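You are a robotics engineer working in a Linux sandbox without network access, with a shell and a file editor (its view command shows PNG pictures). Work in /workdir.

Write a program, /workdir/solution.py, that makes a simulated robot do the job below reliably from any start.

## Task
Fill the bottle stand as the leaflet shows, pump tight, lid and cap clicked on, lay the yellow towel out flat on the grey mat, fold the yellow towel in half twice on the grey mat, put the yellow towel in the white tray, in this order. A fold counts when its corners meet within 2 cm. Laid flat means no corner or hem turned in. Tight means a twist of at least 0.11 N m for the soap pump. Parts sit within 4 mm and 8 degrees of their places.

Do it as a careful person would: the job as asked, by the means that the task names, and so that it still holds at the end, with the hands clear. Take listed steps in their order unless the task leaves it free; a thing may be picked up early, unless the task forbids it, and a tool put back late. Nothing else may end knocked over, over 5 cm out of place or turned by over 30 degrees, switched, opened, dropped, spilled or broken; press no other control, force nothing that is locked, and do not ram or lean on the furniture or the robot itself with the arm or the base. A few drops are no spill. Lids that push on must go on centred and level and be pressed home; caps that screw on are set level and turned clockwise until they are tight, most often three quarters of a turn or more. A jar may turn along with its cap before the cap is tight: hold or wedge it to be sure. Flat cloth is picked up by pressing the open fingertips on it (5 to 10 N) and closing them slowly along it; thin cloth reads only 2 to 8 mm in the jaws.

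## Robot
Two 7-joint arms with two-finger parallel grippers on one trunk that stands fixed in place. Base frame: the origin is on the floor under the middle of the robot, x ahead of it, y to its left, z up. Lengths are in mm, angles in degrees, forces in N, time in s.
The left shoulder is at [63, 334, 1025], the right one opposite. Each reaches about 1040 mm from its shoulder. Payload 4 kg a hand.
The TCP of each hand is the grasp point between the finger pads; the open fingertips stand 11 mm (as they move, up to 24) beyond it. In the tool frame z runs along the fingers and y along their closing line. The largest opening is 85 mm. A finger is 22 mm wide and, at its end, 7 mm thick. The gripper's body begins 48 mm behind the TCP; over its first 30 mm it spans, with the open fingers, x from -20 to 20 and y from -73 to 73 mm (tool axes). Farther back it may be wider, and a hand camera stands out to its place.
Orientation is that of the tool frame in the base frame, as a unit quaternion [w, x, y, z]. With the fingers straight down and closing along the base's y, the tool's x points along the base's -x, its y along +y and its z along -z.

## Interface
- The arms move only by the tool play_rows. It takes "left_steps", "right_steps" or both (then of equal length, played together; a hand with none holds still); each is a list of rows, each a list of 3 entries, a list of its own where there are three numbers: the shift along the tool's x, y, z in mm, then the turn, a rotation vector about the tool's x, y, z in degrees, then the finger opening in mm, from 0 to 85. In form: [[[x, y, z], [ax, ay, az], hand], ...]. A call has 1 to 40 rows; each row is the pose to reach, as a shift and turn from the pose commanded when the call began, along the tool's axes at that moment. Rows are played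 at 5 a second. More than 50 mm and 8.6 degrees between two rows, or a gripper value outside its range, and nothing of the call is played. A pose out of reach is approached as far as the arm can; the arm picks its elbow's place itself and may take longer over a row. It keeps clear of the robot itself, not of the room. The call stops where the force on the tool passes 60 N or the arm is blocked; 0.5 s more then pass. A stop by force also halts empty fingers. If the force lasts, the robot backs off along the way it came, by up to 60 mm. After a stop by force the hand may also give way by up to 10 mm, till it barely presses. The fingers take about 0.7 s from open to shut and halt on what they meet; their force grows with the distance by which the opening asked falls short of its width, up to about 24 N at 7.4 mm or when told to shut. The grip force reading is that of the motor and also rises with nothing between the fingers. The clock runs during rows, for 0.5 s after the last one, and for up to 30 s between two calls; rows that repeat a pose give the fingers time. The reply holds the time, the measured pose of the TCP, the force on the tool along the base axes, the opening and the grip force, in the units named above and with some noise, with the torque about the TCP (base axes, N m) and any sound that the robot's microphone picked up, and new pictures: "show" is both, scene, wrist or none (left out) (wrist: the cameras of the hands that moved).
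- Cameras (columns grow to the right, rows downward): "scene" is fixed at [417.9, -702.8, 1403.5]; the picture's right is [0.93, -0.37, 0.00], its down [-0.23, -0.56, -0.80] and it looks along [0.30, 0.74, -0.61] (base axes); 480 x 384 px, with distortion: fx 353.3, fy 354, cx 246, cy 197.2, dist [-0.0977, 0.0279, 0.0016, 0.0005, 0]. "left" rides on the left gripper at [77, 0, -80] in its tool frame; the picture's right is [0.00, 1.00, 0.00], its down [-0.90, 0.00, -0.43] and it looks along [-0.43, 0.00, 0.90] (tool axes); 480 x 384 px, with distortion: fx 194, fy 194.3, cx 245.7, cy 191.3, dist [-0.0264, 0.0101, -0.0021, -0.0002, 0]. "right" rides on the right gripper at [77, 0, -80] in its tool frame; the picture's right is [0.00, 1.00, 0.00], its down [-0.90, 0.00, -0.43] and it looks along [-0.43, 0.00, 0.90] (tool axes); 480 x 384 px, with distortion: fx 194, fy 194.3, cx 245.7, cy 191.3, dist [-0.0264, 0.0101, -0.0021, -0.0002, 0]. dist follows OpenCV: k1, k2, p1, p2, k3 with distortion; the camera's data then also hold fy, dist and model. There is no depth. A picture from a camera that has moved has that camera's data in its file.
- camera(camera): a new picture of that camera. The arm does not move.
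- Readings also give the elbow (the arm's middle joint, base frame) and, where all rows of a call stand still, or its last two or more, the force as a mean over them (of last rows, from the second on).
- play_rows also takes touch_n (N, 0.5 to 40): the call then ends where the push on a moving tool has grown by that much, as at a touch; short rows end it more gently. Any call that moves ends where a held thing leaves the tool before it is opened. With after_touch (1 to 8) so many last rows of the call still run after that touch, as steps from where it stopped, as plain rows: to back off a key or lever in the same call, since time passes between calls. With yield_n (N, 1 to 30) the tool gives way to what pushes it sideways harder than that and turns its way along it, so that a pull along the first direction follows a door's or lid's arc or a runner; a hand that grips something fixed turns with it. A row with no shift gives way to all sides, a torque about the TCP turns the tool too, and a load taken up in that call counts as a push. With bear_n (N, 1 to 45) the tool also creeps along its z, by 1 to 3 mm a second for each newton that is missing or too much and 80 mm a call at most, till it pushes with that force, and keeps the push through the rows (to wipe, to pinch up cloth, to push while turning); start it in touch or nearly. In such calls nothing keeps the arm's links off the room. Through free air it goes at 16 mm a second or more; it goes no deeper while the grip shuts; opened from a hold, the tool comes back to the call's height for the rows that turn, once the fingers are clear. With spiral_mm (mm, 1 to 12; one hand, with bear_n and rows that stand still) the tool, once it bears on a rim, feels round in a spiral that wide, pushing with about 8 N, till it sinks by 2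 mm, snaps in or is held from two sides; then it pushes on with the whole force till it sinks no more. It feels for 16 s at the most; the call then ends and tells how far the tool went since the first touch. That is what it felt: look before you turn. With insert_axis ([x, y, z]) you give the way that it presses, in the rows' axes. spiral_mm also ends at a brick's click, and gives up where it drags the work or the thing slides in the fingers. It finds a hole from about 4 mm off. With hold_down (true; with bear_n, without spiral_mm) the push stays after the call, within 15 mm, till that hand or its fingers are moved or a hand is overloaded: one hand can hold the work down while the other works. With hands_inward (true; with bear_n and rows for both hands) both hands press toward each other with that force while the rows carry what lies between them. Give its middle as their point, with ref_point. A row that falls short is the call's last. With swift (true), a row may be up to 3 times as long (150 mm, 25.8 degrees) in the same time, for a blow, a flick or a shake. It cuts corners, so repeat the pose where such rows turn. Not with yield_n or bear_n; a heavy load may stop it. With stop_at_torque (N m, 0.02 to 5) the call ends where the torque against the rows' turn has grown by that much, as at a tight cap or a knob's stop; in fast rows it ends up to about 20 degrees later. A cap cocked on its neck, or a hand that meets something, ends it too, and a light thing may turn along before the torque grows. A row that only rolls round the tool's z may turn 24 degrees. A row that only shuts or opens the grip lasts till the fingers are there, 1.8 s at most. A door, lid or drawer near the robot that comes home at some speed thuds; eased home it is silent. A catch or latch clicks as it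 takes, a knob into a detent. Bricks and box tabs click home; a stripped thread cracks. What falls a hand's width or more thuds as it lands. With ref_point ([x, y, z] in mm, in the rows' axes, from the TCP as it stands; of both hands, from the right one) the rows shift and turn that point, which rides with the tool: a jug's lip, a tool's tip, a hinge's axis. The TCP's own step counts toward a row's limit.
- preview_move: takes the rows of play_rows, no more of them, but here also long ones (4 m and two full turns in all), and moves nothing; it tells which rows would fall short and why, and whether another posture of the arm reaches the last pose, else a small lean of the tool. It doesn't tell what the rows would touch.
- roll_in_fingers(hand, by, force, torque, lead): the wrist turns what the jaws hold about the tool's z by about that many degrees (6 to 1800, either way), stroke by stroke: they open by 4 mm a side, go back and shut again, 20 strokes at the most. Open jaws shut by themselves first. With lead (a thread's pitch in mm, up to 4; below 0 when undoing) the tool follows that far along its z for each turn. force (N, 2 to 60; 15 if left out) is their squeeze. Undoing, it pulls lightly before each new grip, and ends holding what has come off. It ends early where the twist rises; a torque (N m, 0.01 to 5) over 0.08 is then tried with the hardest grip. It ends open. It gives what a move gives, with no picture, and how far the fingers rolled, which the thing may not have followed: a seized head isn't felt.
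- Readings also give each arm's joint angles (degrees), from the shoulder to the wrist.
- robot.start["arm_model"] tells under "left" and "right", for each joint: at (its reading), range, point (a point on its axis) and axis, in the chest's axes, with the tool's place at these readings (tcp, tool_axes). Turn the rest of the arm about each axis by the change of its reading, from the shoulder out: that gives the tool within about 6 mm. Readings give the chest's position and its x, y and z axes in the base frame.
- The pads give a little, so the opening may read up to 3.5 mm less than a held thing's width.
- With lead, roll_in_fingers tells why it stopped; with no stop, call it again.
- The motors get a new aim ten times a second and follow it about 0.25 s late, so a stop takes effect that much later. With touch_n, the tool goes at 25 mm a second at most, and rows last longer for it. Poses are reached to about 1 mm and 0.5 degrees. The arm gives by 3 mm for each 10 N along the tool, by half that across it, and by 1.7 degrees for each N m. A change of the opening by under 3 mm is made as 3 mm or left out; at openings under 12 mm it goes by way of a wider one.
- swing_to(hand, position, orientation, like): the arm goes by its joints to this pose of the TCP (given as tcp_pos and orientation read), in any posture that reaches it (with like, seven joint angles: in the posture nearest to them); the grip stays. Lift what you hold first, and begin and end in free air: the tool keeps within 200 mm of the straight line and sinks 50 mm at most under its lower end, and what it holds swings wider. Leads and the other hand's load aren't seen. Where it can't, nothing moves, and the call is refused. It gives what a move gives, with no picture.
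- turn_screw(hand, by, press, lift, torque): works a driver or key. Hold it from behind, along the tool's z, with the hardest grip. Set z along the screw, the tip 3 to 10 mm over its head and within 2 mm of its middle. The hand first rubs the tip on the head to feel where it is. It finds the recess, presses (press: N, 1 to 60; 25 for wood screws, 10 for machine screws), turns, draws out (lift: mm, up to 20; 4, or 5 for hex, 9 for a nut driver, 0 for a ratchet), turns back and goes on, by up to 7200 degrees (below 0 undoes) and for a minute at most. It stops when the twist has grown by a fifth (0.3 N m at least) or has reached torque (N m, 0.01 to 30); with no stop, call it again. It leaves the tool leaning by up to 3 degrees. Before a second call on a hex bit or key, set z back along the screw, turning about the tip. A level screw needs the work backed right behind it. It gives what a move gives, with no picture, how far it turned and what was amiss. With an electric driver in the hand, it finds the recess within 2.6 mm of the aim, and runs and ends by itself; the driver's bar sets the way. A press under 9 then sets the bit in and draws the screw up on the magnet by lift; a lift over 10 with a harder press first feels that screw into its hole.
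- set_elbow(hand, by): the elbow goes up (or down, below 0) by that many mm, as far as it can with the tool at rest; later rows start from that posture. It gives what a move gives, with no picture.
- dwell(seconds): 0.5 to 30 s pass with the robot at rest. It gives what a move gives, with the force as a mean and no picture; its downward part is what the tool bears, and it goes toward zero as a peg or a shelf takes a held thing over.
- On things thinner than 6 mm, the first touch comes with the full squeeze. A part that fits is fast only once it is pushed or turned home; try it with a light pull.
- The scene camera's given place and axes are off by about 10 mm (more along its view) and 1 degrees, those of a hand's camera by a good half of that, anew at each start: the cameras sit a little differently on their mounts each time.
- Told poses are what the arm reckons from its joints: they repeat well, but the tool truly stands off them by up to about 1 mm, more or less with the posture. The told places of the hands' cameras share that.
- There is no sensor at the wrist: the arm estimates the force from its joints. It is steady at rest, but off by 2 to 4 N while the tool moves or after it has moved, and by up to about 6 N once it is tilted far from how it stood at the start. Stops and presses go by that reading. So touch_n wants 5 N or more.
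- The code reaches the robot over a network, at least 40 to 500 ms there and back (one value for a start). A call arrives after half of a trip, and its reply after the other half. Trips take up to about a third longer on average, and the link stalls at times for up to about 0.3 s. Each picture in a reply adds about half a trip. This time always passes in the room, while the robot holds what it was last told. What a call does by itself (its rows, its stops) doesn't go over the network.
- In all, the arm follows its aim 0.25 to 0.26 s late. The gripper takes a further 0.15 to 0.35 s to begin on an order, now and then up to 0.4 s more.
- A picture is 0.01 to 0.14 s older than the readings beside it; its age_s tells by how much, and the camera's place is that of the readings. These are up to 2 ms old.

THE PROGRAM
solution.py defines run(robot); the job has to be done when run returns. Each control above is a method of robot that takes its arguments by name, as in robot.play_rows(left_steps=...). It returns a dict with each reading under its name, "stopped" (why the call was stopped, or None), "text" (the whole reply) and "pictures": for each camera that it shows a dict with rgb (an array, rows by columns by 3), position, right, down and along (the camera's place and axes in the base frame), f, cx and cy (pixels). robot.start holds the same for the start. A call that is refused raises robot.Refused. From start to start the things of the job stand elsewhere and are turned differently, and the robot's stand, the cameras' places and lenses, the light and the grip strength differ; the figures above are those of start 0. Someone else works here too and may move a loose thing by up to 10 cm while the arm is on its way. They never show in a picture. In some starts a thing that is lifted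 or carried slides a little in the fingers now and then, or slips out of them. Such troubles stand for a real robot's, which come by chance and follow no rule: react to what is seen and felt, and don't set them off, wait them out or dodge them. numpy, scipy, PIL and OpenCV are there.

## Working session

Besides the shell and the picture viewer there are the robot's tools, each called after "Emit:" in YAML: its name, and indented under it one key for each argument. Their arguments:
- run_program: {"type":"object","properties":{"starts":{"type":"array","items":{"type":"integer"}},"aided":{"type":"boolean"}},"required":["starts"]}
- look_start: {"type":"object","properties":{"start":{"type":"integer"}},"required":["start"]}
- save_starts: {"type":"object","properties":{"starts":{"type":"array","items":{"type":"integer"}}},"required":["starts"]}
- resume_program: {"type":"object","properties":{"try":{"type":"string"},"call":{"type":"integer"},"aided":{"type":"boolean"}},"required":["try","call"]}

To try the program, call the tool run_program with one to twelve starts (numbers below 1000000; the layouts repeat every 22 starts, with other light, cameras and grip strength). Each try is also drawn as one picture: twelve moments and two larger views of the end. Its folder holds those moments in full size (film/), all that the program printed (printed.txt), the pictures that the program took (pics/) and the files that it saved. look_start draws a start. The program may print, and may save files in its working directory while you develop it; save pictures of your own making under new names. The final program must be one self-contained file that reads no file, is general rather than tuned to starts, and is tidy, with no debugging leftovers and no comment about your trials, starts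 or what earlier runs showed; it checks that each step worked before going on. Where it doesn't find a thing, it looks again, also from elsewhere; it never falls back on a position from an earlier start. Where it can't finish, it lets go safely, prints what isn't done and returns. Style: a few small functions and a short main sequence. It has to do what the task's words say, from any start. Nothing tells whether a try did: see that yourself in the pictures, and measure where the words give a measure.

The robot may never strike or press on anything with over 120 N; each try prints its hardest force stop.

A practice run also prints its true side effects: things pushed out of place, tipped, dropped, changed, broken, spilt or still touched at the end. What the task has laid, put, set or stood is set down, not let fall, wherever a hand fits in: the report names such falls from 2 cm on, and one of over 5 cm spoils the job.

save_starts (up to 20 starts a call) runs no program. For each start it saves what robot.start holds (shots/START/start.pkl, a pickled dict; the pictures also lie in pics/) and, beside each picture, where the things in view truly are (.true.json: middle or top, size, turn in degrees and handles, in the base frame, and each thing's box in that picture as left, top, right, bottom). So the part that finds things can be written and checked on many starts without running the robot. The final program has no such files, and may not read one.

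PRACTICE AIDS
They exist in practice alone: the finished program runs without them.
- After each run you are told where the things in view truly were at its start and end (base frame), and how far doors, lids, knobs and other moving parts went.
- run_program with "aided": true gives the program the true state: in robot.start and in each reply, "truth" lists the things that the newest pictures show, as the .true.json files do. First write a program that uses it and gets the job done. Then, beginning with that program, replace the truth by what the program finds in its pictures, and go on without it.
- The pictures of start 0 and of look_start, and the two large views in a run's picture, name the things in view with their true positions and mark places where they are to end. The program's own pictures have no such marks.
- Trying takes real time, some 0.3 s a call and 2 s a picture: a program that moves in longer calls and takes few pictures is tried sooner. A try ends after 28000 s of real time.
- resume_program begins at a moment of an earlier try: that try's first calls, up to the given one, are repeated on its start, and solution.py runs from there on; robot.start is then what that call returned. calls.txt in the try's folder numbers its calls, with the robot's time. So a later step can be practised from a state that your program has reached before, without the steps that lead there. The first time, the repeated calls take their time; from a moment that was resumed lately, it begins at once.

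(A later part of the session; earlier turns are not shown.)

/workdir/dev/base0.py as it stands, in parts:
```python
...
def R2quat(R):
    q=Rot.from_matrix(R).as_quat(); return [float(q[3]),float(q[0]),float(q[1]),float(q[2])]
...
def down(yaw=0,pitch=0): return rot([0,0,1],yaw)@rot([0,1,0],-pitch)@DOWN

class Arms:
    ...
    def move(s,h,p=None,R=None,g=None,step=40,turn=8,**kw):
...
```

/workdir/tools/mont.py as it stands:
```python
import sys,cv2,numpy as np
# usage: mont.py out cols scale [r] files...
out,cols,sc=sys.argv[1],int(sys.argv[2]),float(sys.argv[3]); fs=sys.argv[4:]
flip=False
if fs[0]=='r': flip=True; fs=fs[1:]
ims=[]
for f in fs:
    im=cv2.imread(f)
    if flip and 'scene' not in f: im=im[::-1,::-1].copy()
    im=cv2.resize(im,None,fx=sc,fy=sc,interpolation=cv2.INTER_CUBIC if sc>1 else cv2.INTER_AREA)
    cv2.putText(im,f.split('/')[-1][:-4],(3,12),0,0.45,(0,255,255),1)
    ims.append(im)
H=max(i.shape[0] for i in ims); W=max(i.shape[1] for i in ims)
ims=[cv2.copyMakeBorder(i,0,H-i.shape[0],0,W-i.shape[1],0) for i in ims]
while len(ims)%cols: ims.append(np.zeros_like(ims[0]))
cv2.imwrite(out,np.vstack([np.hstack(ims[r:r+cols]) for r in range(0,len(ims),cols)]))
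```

Emit:
run_program:
  starts: [1]

```text
start 1: the program ran to its end; ended at 46 s after 30 calls; force stops 0; side effects: none; picture: runs/005_start1/film.png
truly, at the start (base frame, mm): soap bottle middle [636.0, 553.0, 791.0], turned 134.0 degrees; freshener jar middle [530.0, 497.0, 767.0], turned -52.0 degrees; gargle bottle middle [659.0, 327.0, 784.0], turned 175.0 degrees; soap pump middle [553.0, 405.0, 752.0], turned -159.0 degrees; vented lid middle [537.0, 605.0, 749.0], turned 24.0 degrees; dosing cap middle [596.0, 326.0, 752.0], turned 9.0 degrees; yellow towel middle [925.0, -183.0, 759.0], its own corners [[901.0, -207.0, 743.0], [941.0, -290.0, 744.0], [1000.0, -63.0, 743.0], [777.0, -116.0, 744.0]], 36% lying open; grey mat top [715.0, 90.0, 744.0], turned -90.0 degrees; white tray top [626.0, -247.0, 744.0], turned -90.0 degrees; pump holder middle [655.0, 410.0, 791.0], turned -90.0 degrees; white tray middle [626.0, -247.0, 752.0], turned -90.0 degrees; bottle stand middle [760.0, 413.0, 753.0], turned -90.0 degrees
truly, at the end (base frame, mm): soap bottle middle [636.0, 553.0, 791.0], turned 134.0 degrees; freshener jar middle [530.0, 497.0, 767.0], turned -52.0 degrees; gargle bottle middle [659.0, 327.0, 784.0], turned 175.0 degrees; soap pump middle [553.0, 405.0, 752.0], turned -159.0 degrees; vented lid middle [537.0, 605.0, 749.0], turned 24.0 degrees; dosing cap middle [596.0, 326.0, 752.0], turned 9.0 degrees; yellow towel middle [925.0, -183.0, 759.0], its own corners [[901.0, -207.0, 743.0], [941.0, -290.0, 744.0], [1000.0, -63.0, 743.0], [777.0, -116.0, 744.0]], 36% lying open; grey mat top [715.0, 90.0, 744.0], turned -90.0 degrees; white tray middle [626.0, -247.0, 752.0], turned -90.0 degrees; pump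 holder middle [655.0, 410.0, 791.0], turned -90.0 degrees; bottle stand middle [760.0, 413.0, 753.0], turned -90.0 degrees
swing left [550.2, 200.0, 999.8] [33.2, 30.9, 31.6, 77.0, -16.1, 76.8, -1.6] 8.3 12.760736227035522
[[-0.          1.          0.        ]
 [ 0.25881905  0.          0.96592583]
 [ 0.96592583  0.         -0.25881905]]
swing right [549.9, -19.4, 930.2] [-29.7, 68.6, -55.2, 96.6, -43.4, 38.3, 127.8] 11.7 17.259654760360718
left to [ 550.  200. 1000.] err [ 0.1  0.1 -0.2] 0.26 None [0.1, -0.3, 1.1] [33.2, 30.9, 31.6, 77.0, -16.1, 76.7, -1.6]
left to [ 550.  200. 1000.] err [0.3 0.2 0.3] 0.23 None [-0.7, -0.8, -0.1] [27.9, 29.6, 21.8, 77.0, -10.7, 75.4, 39.0]
left to [ 550.  200. 1000.] err [-0.1 -0.2  0.3] 0.23 None [0.4, 0.5, 0.1] [21.0, 28.9, 10.2, 76.8, -5.0, 74.7, 79.2]
left to [ 550.  200. 1000.] err [0.  0.2 0. ] 0.12 None [-0.4, -1.3, -1.1] [39.2, 32.7, 42.4, 77.5, -21.8, 78.1, -42.0]
left to [ 550.  200. 1000.] err [0.  0.3 0.6] 0.36 None [-1.4, -0.4, 0.8] [44.9, 35.4, 54.1, 78.0, -28.4, 80.3, -81.6]
left to [ 550.  200. 1000.] err [0.1 0.3 0.3] 0.16 None [-1.4, -0.4, 0.8] [44.9, 35.5, 54.0, 78.0, -28.4, 80.3, -81.5]
left to [ 550.  200. 1000.] err [0.1 0.4 0.3] 0.16 None [-1.4, -0.3, 0.8] [44.9, 35.5, 54.0, 78.0, -28.4, 80.3, -81.5]
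left to [ 550.  200. 1000.] err [0.1 0.3 0.3] 0.16 None [-1.4, -0.3, 0.8] [44.9, 35.5, 54.0, 78.0, -28.4, 80.3, -81.5]
left to [ 550.  200. 1000.] err [0.1 0.4 0.3] 0.16 None [-1.4, -0.4, 0.8] [44.9, 35.5, 54.0, 78.0, -28.4, 80.3, -81.5]
left to [ 550.  200. 1000.] err [-0.5  0.   0.1] 0.36 None [1.1, 0.2, -1.2] [33.4, 30.5, 31.3, 77.6, -15.8, 76.2, -1.6]
73.01557517051697
44.9 93.8828752040863
95.82380485534668
97.29625511169434
{'stopped': None, 'text': 'every row is in reach', 'every row is in reach': '', 'pictures': {}} 97.9988362789154
```

```bash
cd /workdir; ls runs/005_start1/pics/*.png | grep -v 000_; python3 tools/mont.py viz/a.png 4 1 r $(ls runs/005_start1/pics/*.png | grep -v 000_)
```

```text
runs/005_start1/pics/005_right.png
runs/005_start1/pics/008_right.png
runs/005_start1/pics/010_right.png
runs/005_start1/pics/013_right.png
runs/005_start1/pics/015_right.png
runs/005_start1/pics/017_right.png
runs/005_start1/pics/018_left.png
runs/005_start1/pics/021_right.png
runs/005_start1/pics/022_left.png
runs/005_start1/pics/024_right.png
runs/005_start1/pics/025_left.png
runs/005_start1/pics/027_right.png
runs/005_start1/pics/028_left.png
runs/005_start1/pics/031_right.png
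runs/005_start1/pics/034_right.png
runs/005_start1/pics/035_scene.png
```

View /workdir/viz/a.png

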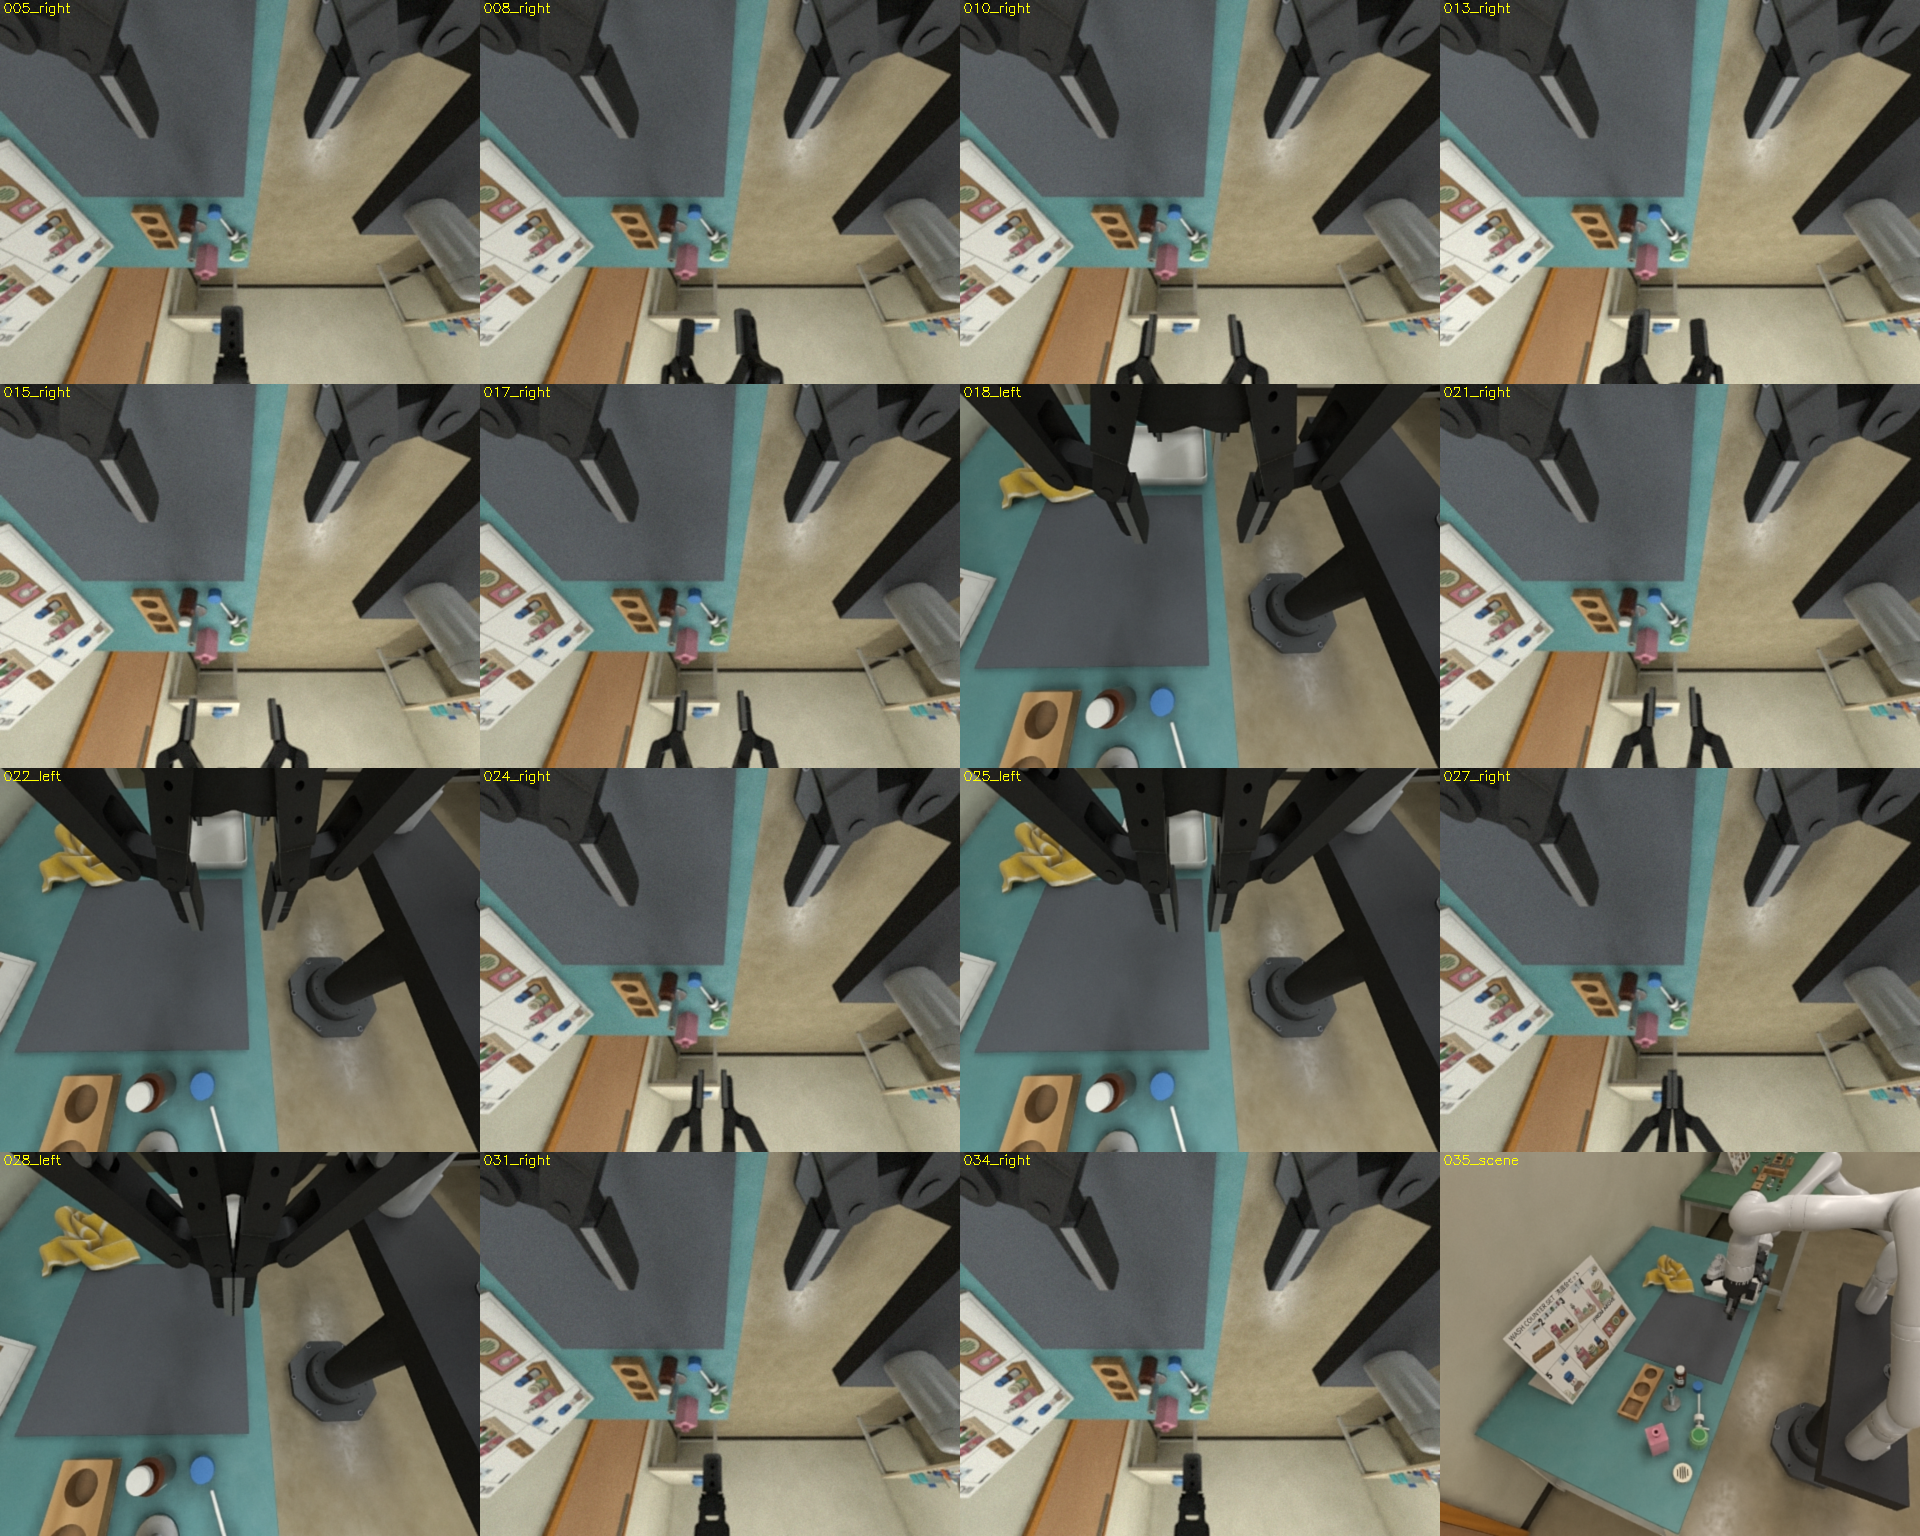

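```bash
cd /workdir; cat dev/base0.py > solution.py; cat >> solution.py <<'E'

def run(robot):
    t0=time.time(); print(time.strftime('%T'))
    A=Arms(robot)
    def swing(h,p,R,**kw):
        A.last=robot.swing_to(hand=h,position=[float(x) for x in p],orientation=R2quat(R),**kw); A.cmd[h]=(np.array(p,float),R)
        print('swing',h,A.last[h+'_tcp_pos'],A.last[h+'_joint angles'],A.last['time_s'],time.time()-t0)
    swing('left',[550,200,1000],down(180,0))
    z=np.array([0,1.,0]); y=np.array([1.,0,0]); x=np.cross(y,z)
    R=np.c_[x,y,z]
    swing('right',[550,-20,1110],R)
    for yaw in (180,135,90,0+270):
        r=A.move('left',None,down(yaw,0)); print(r['time_s'])
        robot.camera(camera='right')
    print(time.time()-t0); print(time.strftime('%T'))
E
```

```text
(no output)
```

Emit:
run_program:
  starts: [1,2,3,4,9,10]

```text
start 1: the program ran to its end; ended at 24 s after 10 calls; force stops 0; side effects: none; picture: runs/006_start1/film.png
truly, at the start (base frame, mm): soap bottle middle [636.0, 553.0, 791.0], turned 134.0 degrees; freshener jar middle [530.0, 497.0, 767.0], turned -52.0 degrees; gargle bottle middle [659.0, 327.0, 784.0], turned 175.0 degrees; soap pump middle [553.0, 405.0, 752.0], turned -159.0 degrees; vented lid middle [537.0, 605.0, 749.0], turned 24.0 degrees; dosing cap middle [596.0, 326.0, 752.0], turned 9.0 degrees; yellow towel middle [925.0, -183.0, 759.0], its own corners [[901.0, -207.0, 743.0], [941.0, -290.0, 744.0], [1000.0, -63.0, 743.0], [777.0, -116.0, 744.0]], 36% lying open; grey mat top [715.0, 90.0, 744.0], turned -90.0 degrees; white tray top [626.0, -247.0, 744.0], turned -90.0 degrees; pump holder middle [655.0, 410.0, 791.0], turned -90.0 degrees; white tray middle [626.0, -247.0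, 752.0], turned -90.0 degrees; bottle stand middle [760.0, 413.0, 753.0], turned -90.0 degrees
truly, at the end (base frame, mm): soap bottle middle [636.0, 553.0, 791.0], turned 134.0 degrees; freshener jar middle [530.0, 497.0, 767.0], turned -52.0 degrees; gargle bottle middle [659.0, 327.0, 784.0], turned 175.0 degrees; soap pump middle [553.0, 405.0, 752.0], turned -159.0 degrees; vented lid middle [537.0, 605.0, 749.0], turned 24.0 degrees; dosing cap middle [596.0, 326.0, 752.0], turned 9.0 degrees; yellow towel middle [925.0, -183.0, 759.0], its own corners [[901.0, -207.0, 743.0], [941.0, -290.0, 744.0], [1000.0, -63.0, 743.0], [777.0, -116.0, 744.0]], 36% lying open; grey mat top [715.0, 90.0, 744.0], turned -90.0 degrees; white tray top [626.0, -247.0, 744.0], turned -90.0 degrees; pump holder middle [655.0, 410.0, 791.0], turned -90.0 degrees; bottle stand middle [760.0, 413.0, 753.0], turned -90.0 degrees; white tray middle [626.0, -247.0, 752.0], turned -90.0 degrees
13:59:59
swing left [550.2, 199.9, 999.7] [32.9, 30.6, 30.9, 77.4, -15.8, 76.2, -1.7] 8.3 13.98905897140503
swing right [549.8, -20.2, 1109.8] [-23.1, 48.0, -38.3, 95.4, -73.8, 66.9, 134.4] 13.2 24.190198183059692
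left to [ 550.  200. 1000.] err [ 0.1  0.  -0.3] 0.26 None [-0.6, -0.5, -0.4] [32.9, 30.6, 30.8, 77.4, -15.8, 76.2, -1.7]
14.1
left to [ 550.  200. 1000.] err [0.6 0.6 0.4] 0.03 None [1.5, -1.3, 0.2] [27.5, 29.5, 21.4, 76.9, -10.7, 75.5, 39.0]
16.2
left to [ 550.  200. 1000.] err [-0.7  0.2  0.1] 0.28 None [0.0, -1.0, -0.6] [20.8, 28.8, 9.9, 77.0, -4.6, 74.5, 79.1]
18.4
left to [ 550.  200. 1000.] err [-0.4  0.6  0.1] 28.66 None [-0.4, -0.6, -0.7] [-16.0, 72.3, -114.8, 75.1, 77.5, 117.6, 175.2]
23.8
48.32632541656494
14:00:47

start 2: the program ran to its end; ended at 22 s after 10 calls; force stops 0; side effects: none; picture: runs/006_start2/film.png
truly, at the start (base frame, mm): soap bottle middle [693.0, 617.0, 791.0], turned 82.0 degrees; freshener jar middle [666.0, 503.0, 767.0], turned 101.0 degrees; gargle bottle middle [634.0, 327.0, 784.0], turned 13.0 degrees; soap pump middle [638.0, 427.0, 759.0], turned -29.0 degrees; vented lid middle [546.0, 441.0, 749.0], turned -177.0 degrees; dosing cap middle [566.0, 360.0, 752.0], turned 143.0 degrees; yellow towel middle [877.0, -195.0, 760.0], its own corners [[849.0, -217.0, 743.0], [896.0, -289.0, 743.0], [902.0, -82.0, 748.0], [740.0, -127.0, 774.0]], 35% lying open; grey mat top [715.0, 90.0, 744.0], turned -90.0 degrees; white tray top [645.0, -245.0, 744.0], turned -90.0 degrees; white tray middle [645.0, -245.0, 752.0], turned -90.0 degrees; pump holder middle [670.0, 428.0, 791.0], turned -78.0 degrees; bottle stand middle [760.0, 413.0, 753.0], turned -90.0 degrees
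truly, at the end (base frame, mm): soap bottle middle [693.0, 617.0, 791.0], turned 82.0 degrees; freshener jar middle [666.0, 503.0, 767.0], turned 101.0 degrees; gargle bottle middle [634.0, 327.0, 784.0], turned 13.0 degrees; soap pump middle [638.0, 427.0, 759.0], turned -29.0 degrees; vented lid middle [546.0, 441.0, 749.0], turned -177.0 degrees; dosing cap middle [566.0, 360.0, 752.0], turned 143.0 degrees; yellow towel middle [877.0, -195.0, 760.0], its own corners [[849.0, -217.0, 743.0], [896.0, -289.0, 743.0], [902.0, -82.0, 748.0], [740.0, -127.0, 774.0]], 35% lying open; grey mat top [715.0, 90.0, 744.0], turned -90.0 degrees; white tray top [645.0, -245.0, 744.0], turned -90.0 degrees; pump holder middle [670.0, 428.0, 791.0], turned -78.0 degrees; bottle stand middle [760.0, 413.0, 753.0], turned -90.0 degrees; white tray middle [645.0, -245.0, 752.0], turned -90.0 degrees
13:59:58
swing left [549.7, 199.9, 1000.5] [33.6, 30.7, 31.9, 77.3, -16.1, 76.5, -1.4] 7.9 11.499383449554443
swing right [550.0, -19.6, 1110.2] [-36.3, 66.0, -72.4, 94.7, -44.3, 42.5, 117.2] 12.1 18.18836212158203
left to [ 550.  200. 1000.] err [0.  0.  0.2] 0.23 None [1.2, 0.2, 2.2] [33.5, 30.7, 31.9, 77.3, -16.1, 76.5, -1.4]
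12.9
left to [ 550.  200. 1000.] err [0.2 0.2 0. ] 0.23 None [0.8, -0.6, 0.9] [27.0, 29.4, 20.2, 77.0, -9.9, 75.2, 38.4]
14.8
left to [ 550.  200. 1000.] err [ 0.5 -0.1  0.5] 0.42 None [1.3, 1.1, 0.6] [20.9, 28.9, 10.2, 76.7, -5.0, 74.7, 79.7]
16.6
left to [ 550.  200. 1000.] err [0.2 0.4 0.1] 28.51 None [0.9, 0.0, 1.3] [-15.9, 72.2, -114.5, 75.1, 77.5, 117.4, 175.4]
21.8
39.13134837150574
14:00:37

start 3: the program ran to its end; ended at 23 s after 10 calls; force stops 0; side effects: none; picture: runs/006_start3/film.png
truly, at the start (base frame, mm): soap bottle middle [681.0, 643.0, 791.0], turned 97.0 degrees; freshener jar middle [547.0, 464.0, 767.0], turned 97.0 degrees; gargle bottle middle [639.0, 309.0, 784.0], turned -121.0 degrees; soap pump middle [632.0, 415.0, 752.0], turned -64.0 degrees; vented lid middle [557.0, 321.0, 749.0], turned -113.0 degrees; dosing cap middle [671.0, 530.0, 752.0], turned 136.0 degrees; yellow towel middle [937.0, -196.0, 757.0], its own corners [[906.0, -217.0, 743.0], [943.0, -298.0, 744.0], [1008.0, -88.0, 743.0], [791.0, -118.0, 744.0]], 40% lying open; grey mat top [715.0, 90.0, 744.0], turned -90.0 degrees; white tray top [637.0, -268.0, 744.0], turned -94.0 degrees; pump holder middle [658.0, 411.0, 791.0], turned -93.0 degrees; white tray middle [637.0, -268.0, 752.0], turned -94.0 degrees; bottle stand middle [760.0, 413.0, 753.0], turned -90.0 degrees
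truly, at the end (base frame, mm): soap bottle middle [681.0, 643.0, 791.0], turned 97.0 degrees; freshener jar middle [547.0, 464.0, 767.0], turned 97.0 degrees; gargle bottle middle [639.0, 309.0, 784.0], turned -121.0 degrees; soap pump middle [632.0, 415.0, 752.0], turned -64.0 degrees; vented lid middle [557.0, 321.0, 749.0], turned -113.0 degrees; dosing cap middle [671.0, 530.0, 752.0], turned 136.0 degrees; yellow towel middle [937.0, -196.0, 757.0], its own corners [[906.0, -217.0, 743.0], [943.0, -298.0, 744.0], [1008.0, -88.0, 743.0], [791.0, -118.0, 744.0]], 40% lying open; grey mat top [715.0, 90.0, 744.0], turned -90.0 degrees; white tray top [637.0, -268.0, 744.0], turned -94.0 degrees; pump holder middle [658.0, 411.0, 791.0], turned -93.0 degrees; bottle stand middle [760.0, 413.0, 753.0], turned -90.0 degrees
13:59:59
swing left [550.1, 200.0, 999.4] [32.8, 30.7, 30.7, 77.1, -15.5, 76.5, -1.9] 8.3 12.421581268310547
swing right [550.2, -19.9, 1109.8] [-27.2, 51.3, -46.7, 94.9, -68.6, 61.3, 132.0] 13.2 20.69442319869995
left to [ 550.  200. 1000.] err [0.2 0.  0.3] 0.34 None [-0.9, -1.0, 1.2] [32.8, 30.7, 30.7, 77.0, -15.5, 76.7, -1.9]
13.9
left to [ 550.  200. 1000.] err [ 0.4 -0.1 -0.1] 0.18 None [0.4, -1.0, -1.2] [27.1, 29.5, 20.5, 76.9, -10.1, 75.4, 38.7]
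15.8
left to [ 550.  200. 1000.] err [0.4 0.1 0.1] 0.16 None [-0.2, -2.5, -0.7] [21.5, 28.9, 11.2, 76.8, -5.6, 74.7, 79.8]
17.9
left to [ 550.  200. 1000.] err [-0.2 -0.1 -0.7] 28.51 None [0.0, -1.5, 0.9] [-16.0, 72.3, -114.7, 75.4, 77.6, 117.4, 175.2]
23.1
42.674922704696655
14:00:41

start 4: the program ran to its end; ended at 27 s after 10 calls; force stops 0; side effects: none; picture: runs/006_start4/film.png
truly, at the start (base frame, mm): soap bottle middle [671.0, 495.0, 791.0], turned -91.0 degrees; freshener jar middle [604.0, 317.0, 767.0], turned -155.0 degrees; gargle bottle middle [563.0, 510.0, 784.0], turned -87.0 degrees; soap pump middle [624.0, 412.0, 811.0], turned -113.0 degrees; vented lid middle [624.0, 610.0, 749.0], turned 159.0 degrees; dosing cap middle [547.0, 620.0, 752.0], turned -35.0 degrees; yellow towel middle [877.0, -195.0, 760.0], its own corners [[849.0, -217.0, 743.0], [896.0, -289.0, 743.0], [902.0, -82.0, 748.0], [736.0, -127.0, 771.0]], 35% lying open; grey mat top [715.0, 90.0, 744.0], turned -90.0 degrees; white tray top [641.0, -256.0, 744.0], turned -90.0 degrees; pump holder middle [632.0, 409.0, 791.0], turned -113.0 degrees; white tray middle [641.0, -256.0, 752.0], turned -90.0 degrees; bottle stand middle [760.0, 413.0, 753.0], turned -90.0 degrees
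truly, at the end (base frame, mm): soap bottle middle [671.0, 495.0, 791.0], turned -91.0 degrees; freshener jar middle [604.0, 317.0, 767.0], turned -155.0 degrees; gargle bottle middle [563.0, 510.0, 784.0], turned -87.0 degrees; soap pump middle [624.0, 412.0, 811.0], turned -113.0 degrees; vented lid middle [624.0, 610.0, 749.0], turned 159.0 degrees; dosing cap middle [547.0, 620.0, 752.0], turned -35.0 degrees; yellow towel middle [877.0, -195.0, 760.0], its own corners [[849.0, -217.0, 743.0], [896.0, -289.0, 743.0], [902.0, -82.0, 748.0], [736.0, -127.0, 771.0]], 35% lying open; grey mat top [715.0, 90.0, 744.0], turned -90.0 degrees; white tray top [641.0, -256.0, 744.0], turned -90.0 degrees; pump holder middle [632.0, 409.0, 791.0], turned -113.0 degrees; bottle stand middle [760.0, 413.0, 753.0], turned -90.0 degrees; white tray middle [641.0, -256.0, 752.0], turned -90.0 degrees
13:59:57
swing left [549.9, 200.1, 1000.2] [33.5, 30.8, 31.6, 77.1, -15.8, 76.7, -1.9] 8.2 12.388205766677856
swing right [550.3, -19.8, 1110.3] [-28.4, 52.4, -49.2, 95.0, -67.1, 59.4, 131.4] 13.3 20.207337856292725
left to [ 550.  200. 1000.] err [-0.2 -0.1  0. ] 0.28 None [0.2, -0.7, 0.2] [33.5, 30.8, 31.6, 77.1, -15.8, 76.7, -1.9]
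14.5
left to [ 550.  200. 1000.] err [0.2 0.2 0.4] 0.31 None [0.3, -0.8, 0.1] [27.6, 29.5, 21.5, 77.0, -10.7, 75.4, 39.3]
17.2
left to [ 550.  200. 1000.] err [-0.1 -0.4  0.3] 0.27 None [1.4, -0.7, 2.1] [20.9, 28.8, 10.1, 76.8, -4.8, 74.6, 79.1]
20.0
left to [ 550.  200. 1000.] err [-0.6  0.   0.1] 28.41 None [1.6, -0.3, 0.2] [-16.0, 72.2, -114.6, 75.1, 77.3, 117.4, 175.5]
26.3
46.76687455177307
14:00:44

start 9: the program ran to its end; ended at 24 s after 10 calls; force stops 0; side effects: none; picture: runs/006_start9/film.png
truly, at the start (base frame, mm): soap bottle middle [655.0, 498.0, 791.0], turned -90.0 degrees; freshener jar middle [554.0, 430.0, 767.0], turned -86.0 degrees; gargle bottle middle [674.0, 326.0, 784.0], turned -90.0 degrees; soap pump middle [702.0, 574.0, 752.0], turned 179.0 degrees; vented lid middle [553.0, 353.0, 749.0], turned 106.0 degrees; dosing cap middle [592.0, 547.0, 752.0], turned -88.0 degrees; yellow towel middle [931.0, -183.0, 759.0], its own corners [[890.0, -199.0, 743.0], [958.0, -278.0, 743.0], [970.0, -43.0, 744.0], [800.0, -101.0, 747.0]], 37% lying open; grey mat top [715.0, 90.0, 744.0], turned -90.0 degrees; white tray top [641.0, -293.0, 744.0], turned -92.0 degrees; pump holder middle [655.0, 410.0, 791.0], turned -90.0 degrees; white tray middle [641.0, -293.0, 752.0], turned -92.0 degrees; bottle stand middle [760.0, 413.0, 753.0], turned -90.0 degrees
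truly, at the end (base frame, mm): soap bottle middle [655.0, 498.0, 791.0], turned -90.0 degrees; freshener jar middle [554.0, 430.0, 767.0], turned -86.0 degrees; gargle bottle middle [674.0, 326.0, 784.0], turned -90.0 degrees; soap pump middle [702.0, 574.0, 752.0], turned 179.0 degrees; vented lid middle [553.0, 353.0, 749.0], turned 106.0 degrees; dosing cap middle [592.0, 547.0, 752.0], turned -88.0 degrees; yellow towel middle [931.0, -183.0, 759.0], its own corners [[890.0, -199.0, 743.0], [958.0, -278.0, 743.0], [970.0, -43.0, 744.0], [800.0, -101.0, 747.0]], 37% lying open; grey mat top [715.0, 90.0, 744.0], turned -90.0 degrees; white tray top [641.0, -293.0, 744.0], turned -92.0 degrees; pump holder middle [655.0, 410.0, 791.0], turned -90.0 degrees; bottle stand middle [760.0, 413.0, 753.0], turned -90.0 degrees
13:59:54
swing left [549.6, 200.0, 999.5] [33.4, 30.8, 31.6, 77.1, -16.0, 76.7, -1.7] 8.9 12.606737852096558
swing right [549.9, -19.6, 1109.8] [-35.3, 63.2, -67.9, 94.9, -50.5, 45.7, 121.6] 13.3 20.355175256729126
left to [ 550.  200. 1000.] err [-0.4  0.  -0.5] 0.23 None [1.1, 1.2, -0.5] [33.3, 30.8, 31.6, 77.2, -16.0, 76.6, -1.7]
14.1
left to [ 550.  200. 1000.] err [-0.2  0.1 -0.1] 0.18 None [-0.2, 0.6, 0.4] [27.7, 29.5, 21.5, 77.0, -10.6, 75.4, 39.0]
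16.1
left to [ 550.  200. 1000.] err [-0.3 -0.4 -0.5] 0.32 None [-0.1, 2.0, 0.0] [20.7, 29.0, 9.8, 76.7, -4.9, 74.7, 79.5]
18.1
left to [ 550.  200. 1000.] err [-0.2 -0.1 -0.4] 28.41 None [0.8, 0.7, 0.2] [-16.0, 72.3, -114.7, 75.1, 77.4, 117.4, 175.5]
23.3
42.43719935417175
14:00:37

start 10: the program ran to its end; ended at 24 s after 10 calls; force stops 0; side effects: none; picture: runs/006_start10/film.png
truly, at the start (base frame, mm): soap bottle middle [694.0, 632.0, 791.0], turned -168.0 degrees; freshener jar middle [594.0, 623.0, 767.0], turned -23.0 degrees; gargle bottle middle [660.0, 328.0, 784.0], turned -90.0 degrees; soap pump middle [653.0, 480.0, 752.0], turned 164.0 degrees; vented lid middle [560.0, 431.0, 749.0], turned -89.0 degrees; dosing cap middle [572.0, 360.0, 752.0], turned 174.0 degrees; yellow towel middle [917.0, -198.0, 759.0], its own corners [[884.0, -223.0, 743.0], [926.0, -299.0, 743.0], [996.0, -85.0, 745.0], [785.0, -95.0, 749.0]], 37% lying open; grey mat top [715.0, 90.0, 744.0], turned -90.0 degrees; white tray top [645.0, -245.0, 744.0], turned -90.0 degrees; white tray middle [645.0, -245.0, 752.0], turned -90.0 degrees; pump holder middle [652.0, 395.0, 791.0], turned -86.0 degrees
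truly, at the end (base frame, mm): soap bottle middle [694.0, 632.0, 791.0], turned -168.0 degrees; freshener jar middle [594.0, 623.0, 767.0], turned -23.0 degrees; gargle bottle middle [660.0, 328.0, 784.0], turned -90.0 degrees; soap pump middle [653.0, 480.0, 752.0], turned 164.0 degrees; vented lid middle [560.0, 431.0, 749.0], turned -89.0 degrees; dosing cap middle [572.0, 360.0, 752.0], turned 174.0 degrees; yellow towel middle [917.0, -198.0, 759.0], its own corners [[884.0, -223.0, 743.0], [926.0, -299.0, 743.0], [996.0, -85.0, 745.0], [785.0, -95.0, 749.0]], 37% lying open; grey mat top [715.0, 90.0, 744.0], turned -90.0 degrees; white tray top [645.0, -245.0, 744.0], turned -90.0 degrees; pump holder middle [652.0, 395.0, 791.0], turned -86.0 degrees; bottle stand middle [760.0, 413.0, 753.0], turned -90.0 degrees; white tray middle [645.0, -245.0, 752.0], turned -90.0 degrees
13:59:57
swing left [549.9, 199.8, 999.6] [33.7, 30.8, 32.1, 77.3, -16.2, 76.5, -1.4] 8.4 11.720122575759888
swing right [550.2, -20.1, 1110.4] [-28.5, 52.3, -49.2, 95.1, -67.3, 59.4, 131.2] 13.5 20.316002130508423
left to [ 550.  200. 1000.] err [-0.1 -0.1 -0.3] 0.11 None [-0.4, -1.1, 0.2] [33.7, 30.8, 32.1, 77.3, -16.2, 76.5, -1.4]
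14.3
left to [ 550.  200. 1000.] err [ 0.1  0.3 -0.3] 0.23 None [-0.8, -0.5, -0.9] [27.0, 29.5, 20.4, 77.0, -10.0, 75.2, 38.4]
16.3
left to [ 550.  200. 1000.] err [0.  0.6 0.1] 0.23 None [-1.2, 0.1, 1.7] [21.2, 28.8, 10.6, 76.9, -5.1, 74.6, 79.4]
18.3
left to [ 550.  200. 1000.] err [-0.3  0.  -0.4] 28.41 None [-0.6, -0.1, 1.1] [-16.1, 72.1, -114.4, 75.4, 77.3, 117.1, 175.3]
23.6
42.429736852645874
14:00:40
```

```bash
cd /workdir; python3 - <<'E'
import cv2,numpy as np,glob,json
fs=[f for f in sorted(glob.glob('runs/006_start9/pics/*_right.png')) if '000_' not in f]
out=[]
for f,yaw in ((fs[0],180),(fs[2],90)):
    im=cv2.imread(f); c=json.load(open(f[:-3]+'json'))
    # rectify on plane y=200
    xs=np.arange(430,670,0.33); zs=np.arange(1260,970,-0.33)
    X,Z=np.meshgrid(xs,zs); P=np.stack([X,np.full_like(X,200),Z],-1)-c['position']
    u=P@c['right']/(P@c['along']); v=P@c['down']/(P@c['along']); r2=u*u+v*v; k=1+c['dist'][0]*r2+c['dist'][1]*r2*r2
    o=cv2.remap(im,(u*k*c['f']+c['cx']).astype('f'),(v*k*c['fy']+c['cy']).astype('f'),cv2.INTER_CUBIC)
    o=(255*(o/255.)**0.6).astype('uint8')
    for x in range(-100,101,20):
        px=int((550+x-430)/0.33); cv2.line(o,(px,0),(px,o.shape[0]),(0,255,255),1); cv2.putText(o,str(x),(px,12),0,0.45,(0,0,255),1)
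    for z in range(-20,260,20):
        py=int((260-z)/0.33); cv2.line(o,(0,py),(o.shape[1],py),(0,255,255),1); cv2.putText(o,str(z),(0,py),0,0.45,(0,0,255),1)
    out.append(o)
cv2.imwrite('viz/a.png',np.hstack(out))
E
```

```text
(no output)
```

View /workdir/viz/a.png

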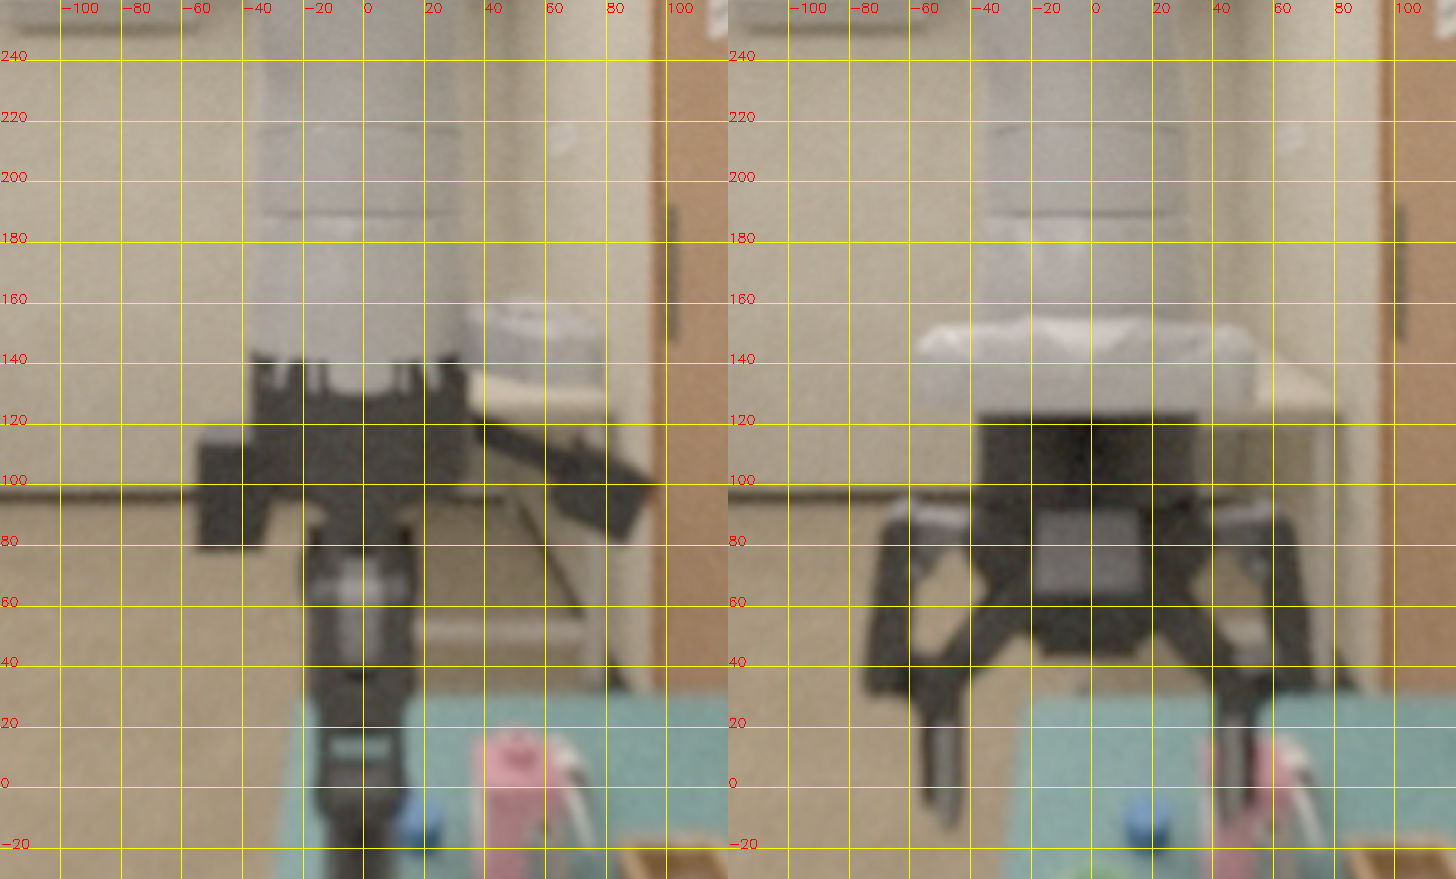

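```bash
cd /workdir
cat > dev/m_motion.py <<'E'
import numpy as np
import cv2
from scipy import ndimage
from scipy.optimize import least_squares
from scipy.spatial.transform import Rotation

UP = np.array([0.0, 0.0, 1.0])
UPPER_ARM, FOREARM, WRIST = 420.8, 314.4, 309.5


class Trouble(Exception):
    """A step did not work."""


# ---------------------------------------------------------------- geometry

def norm(v):
    return np.linalg.norm(v, axis=-1)


def unit(v):
    v = np.asarray(v, float)
    return v / np.maximum(norm(v), 1e-9)[..., None]


def wrap(angle, period=360.0):
    return (angle + period / 2) % period - period / 2


def heading(v):
    return np.degrees(np.arctan2(v[1], v[0]))


def toward(azimuth):
    return np.array([np.cos(np.radians(azimuth)), np.sin(np.radians(azimuth)), 0.0])


def at_height(p, z):
    return np.array([p[0], p[1], z], float)


def turn(vector):
    """Rotation matrix of a rotation vector in degrees."""
    return cv2.Rodrigues(np.radians(np.asarray(vector, float)))[0]


def turn_of(R):
    return np.degrees(Rotation.from_matrix(R).as_rotvec())


def aim(azimuth, tilt=0.0):
    """Tool axes: camera side toward the azimuth, fingers leaning that way from straight down."""
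    return turn(azimuth * UP) @ turn([0, -tilt, 0]) @ np.diag([1.0, -1.0, -1.0])


def tip_length(opening):
    """How far the fingertips stand beyond the TCP."""
    return np.sqrt(57.15 ** 2 - (opening / 2 - 5.5) ** 2) - 32.6


# ---------------------------------------------------------------- arms

class Hand:
    """One arm: the pose it was last told, what it reads and what it can reach."""

    def __init__(self, rig, name):
        self.rig, self.name = rig, name
        start = rig.reply
        model = start["arm_model"][name]
        self.shoulder = start["chest position"] + np.array(model["point"][1]) @ start["chest axes"]
        self.roll_sign = np.sign(np.dot(model["axis"][6], model["tool_axes"][2]))
        self.opening = min(85.0, self.read("width"))
        self.p, self.R = self.pose()

    def read(self, what):
        return np.array(self.rig.reply[f"{self.name}_{what}"], float)

    def pose(self):
        return self.read("tcp_pos"), Rotation.from_quat(np.roll(self.read("orientation"), -1)).as_matrix()

    def posture(self, p, R):
        """Stretch, wrist bend, forearm roll, tool roll and elbow place, with the elbow at its highest."""
        wrist = p - WRIST * R[:, 2]
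        stretch = norm(wrist - self.shoulder)
        line = (wrist - self.shoulder) / stretch
        along = min(UPPER_ARM, (stretch ** 2 + UPPER_ARM ** 2 - FOREARM ** 2) / (2 * stretch))
        side = unit([-line[1], line[0], 0])
        elbow = self.shoulder + along * line + np.sqrt(UPPER_ARM ** 2 - along ** 2) * unit(UP - line[2] * line)
        fore = unit(wrist - elbow)
        hinge = unit(np.cross(fore, R[:, 2]))
        bend = np.degrees(np.arccos(np.clip(fore @ R[:, 2], -1, 1)))
        twist = np.degrees(np.arctan2(np.cross(side, hinge) @ fore, side @ hinge))
        roll = np.degrees(np.arctan2(-hinge @ R[:, 0], -hinge @ R[:, 1]))
        return stretch, bend, twist, roll, elbow

    def ease(self, p, R):
        """Room to the nearest limit of the arm: 1 is comfortable, under 0 out of reach."""
        stretch, bend, twist, roll, _ = self.posture(p, R)
        return min((731 - stretch) / 40, (stretch - 300) / 40, (114 - bend) / 15, (bend - 12) / 15,
                   (150 - abs(twist)) / 30, (170 - abs(roll)) / 30, 1.0)

    def line_to(self, p, R, step, swing):
        """Poses on the straight way to a pose, rolling the way round that the last joint allows."""
        lean = np.cross(self.R[:, 2], R[:, 2])
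        lean = unit(lean) * np.degrees(np.arctan2(norm(lean), self.R[:, 2] @ R[:, 2]))
        roll = turn_of((turn(lean) @ self.R).T @ R)[2]

        def poses(roll, n):
            return [(self.p + (p - self.p) * s, turn(lean * s) @ self.R @ turn(roll * s * UP))
                    for s in np.arange(1, n + 1) / n]

        if abs(roll) + norm(lean) > 20:
            rolls = [self.roll_sign * self.read("joint angles")[6]]
            rolls += [self.posture(*pose)[3] for pose in poses(roll, 8)]
            roll -= 360 * np.round(np.unwrap(rolls, period=360)[-1] / 360)
        count = max(norm(p - self.p) / step, np.hypot(roll, norm(lean)) / swing, 1)
        return lambda n: poses(roll, n), int(np.ceil(count))


class Rig:
    """The robot, with its newest readings and moves in the base frame."""

    def __init__(self, robot):
        self.robot, self.reply = robot, robot.start
        self.hands = self.left, self.right = Hand(self, "left"), Hand(self, "right")

    def other(self, hand):
        return self.right if hand is self.left else self.left

    def play(self, tracks, **options):
        """Plays {hand: [(place, axes, opening), ...]}; tells why it stopped, or None."""
        length = len(next(iter(tracks.values())))
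        for first in range(0, length, 40):
            rows = {h.name + "_steps": [[((p - h.p) @ h.R).tolist(), turn_of(h.R.T @ R).tolist(), float(g)]
                                        for p, R, g in track[first:first + 40]] for h, track in tracks.items()}
            self.reply = self.robot.play_rows(**rows, **options)
            for hand, track in tracks.items():
                hand.p, hand.R, hand.opening = track[first:first + 40][-1]
                p, R = hand.pose()
                if self.reply["stopped"] or "bear_n" in options or norm(p - hand.p) > 8:
                    hand.p, hand.R = p, R
            if self.reply["stopped"]:
                return self.reply["stopped"]
        return None

    def move(self, goals, step=45.0, swing=8.0, **options):
        """Moves {hand: (place, axes, opening)} on straight lines; None keeps a value."""
        lines, counts = {}, []
        for hand, (p, R, _) in goals.items():
            lines[hand], count = hand.line_to(hand.p if p is None else np.asarray(p, float),
                                              hand.R if R is None else R, step, swing)
            counts.append(count)
        return self.play({hand: [(p, R, hand.opening if goals[hand][2] is None else goals[hand][2])
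                                 for p, R in line(max(counts))] for hand, line in lines.items()}, **options)

    def go(self, hand, p=None, R=None, opening=None, **options):
        return self.move({hand: (p, R, opening)}, **options)
E
cat > dev/devlog.py <<'E'

# ---- development aids
import os, time, pickle, json, re
START = int(re.search(r'start(\d+)', os.getcwd()).group(1)) if re.search(r'start(\d+)', os.getcwd()) else -1
_LOG = open('log.txt', 'a') if START >= 0 else None
np.set_printoptions(precision=1, suppress=True, linewidth=200)
def log(*a):
    print(*a, file=_LOG, flush=True)
class Spy:
    def __init__(s, robot):
        s._r = robot; s.start = robot.start; s.Refused = robot.Refused; s.n = 0; s.t0 = time.time(); s.last = robot.start; s.truth = robot.start.get('truth'); s.k = 0
    def __getattr__(s, name):
        def call(**kw):
            try:
                r = getattr(s._r, name)(**kw)
            except s.Refused as e:
                log('REFUSED', name, e); raise
            s.n += 1
            if 'time_s' in r: s.last = r
            if r.get('truth') is not None: s.truth = r['truth']
            hs = [h for h in ('left', 'right') if h + '_steps' in kw or kw.get('hand') == h]
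            o = {k: (v if not isinstance(v, list) else np.round(v, 2).tolist()) for k, v in kw.items() if not k.endswith('_steps')}
            msg = f"#{s.n} t={r.get('time_s')} rt={time.time()-s.t0:.0f} {name} {o}"
            if 'time_s' in r:
                for h in hs:
                    msg += f" | {h[0]} n={len(kw.get(h+'_steps',[]))} p={r[h+'_tcp_pos']} w={r[h+'_width']} gf={r[h+'_grip_force']} F={r[h+'_ft_force']} Tz={r[h+'_torque'][2]} q={np.round(r[h+'_joint angles']).astype(int).tolist()}"
            extra = [l for l in r['text'].split('\n') if not re.match(r'(left_|right_|chest|time_s|taken|left joints allow|right joints allow)', l)]
            log(msg, ('STOP ' + str(r['stopped'])) if r['stopped'] else '', *extra)
            for cam, pic in r['pictures'].items():
                s.k += 1
                os.makedirs('v', exist_ok=True)
                pickle.dump({'cam': cam, 'pic': pic, 'state': {k: v for k, v in s.last.items() if k not in ('pictures', 'arm_model', 'truth')}, 'truth': r.get('truth')}, open(f'v/{s.n:03d}_{cam}.pkl', 'wb'))
            return r
        return call
    def thing(s, name, key='centre'):
        return next((t for t in s.truth if t['name'] == name and key in t), None)
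E
cat > dev/x1.py <<'E'

def run(robot):
    robot = Spy(robot); rig = Rig(robot); L, R = rig.hands
    log(robot.start['truth'])
    tw = robot.thing('yellow towel'); c = np.array(tw['own_corners']); cen = np.array(tw['centre'])
    def corners(tag):
        t = robot.thing('yellow towel'); log(tag, t and (t['own_corners'], t['lies_open'], t['top_z']))
    rig.move({R: ([800, -170, 900], aim(10, 30), 85), L: ([500, 300, 1000], aim(-40, 30), 85)}, step=90, swing=16, swift=True, show='wrist')
    rig.go(R, [760, -120, 830], aim(10, 30), show='wrist')
    g, inset, force = {1: (40, 25, 7), 3: (30, 18, 7), 7: (55, 30, 7), 9: (40, 12, 7), 13: (30, 30, 10), 19: (20, 15, 7)}[START]
    d = unit(at_height(cen - c[3], 0)); P = c[3] + d * inset
    A = aim(heading(P - R.shoulder), 20)
    tcp = at_height(P, 744) - A[:, 2] * tip_length(g)
    rig.go(R, tcp + 25 * UP, A, g, show='wrist')
    rig.go(R, tcp - 8 * UP, touch_n=6, step=5)
    rig.play({R: [(R.p, R.R, g)] * 3}, bear_n=force)
    rig.play({R: [(R.p, R.R, w) for w in list(np.linspace(g, 0, 10)) + [0, 0]]}, bear_n=force, show='wrist')
    rig.go(R, R.p + 50 * UP, show='both'); corners('lift50')
    rig.move({R: ([680, -60, 1130], aim(20, 45), None), L: ([640, 200, 1000], aim(-80, 70), 85)}, step=30, show='both'); corners('up')
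    robot.dwell(seconds=1); robot.camera(camera='left'); corners('up2')
    rig.go(R, [620, -60, 1130], aim(80, 0)); robot.camera(camera='left'); corners('t80')
    rig.go(R, None, aim(-10, 0)); robot.camera(camera='left'); corners('t-10')
    rig.go(R, None, aim(-100, 0)); robot.camera(camera='left'); corners('t-100')
E
cat dev/m_motion.py dev/devlog.py dev/x1.py > solution.py
```

```text
(no output)
```

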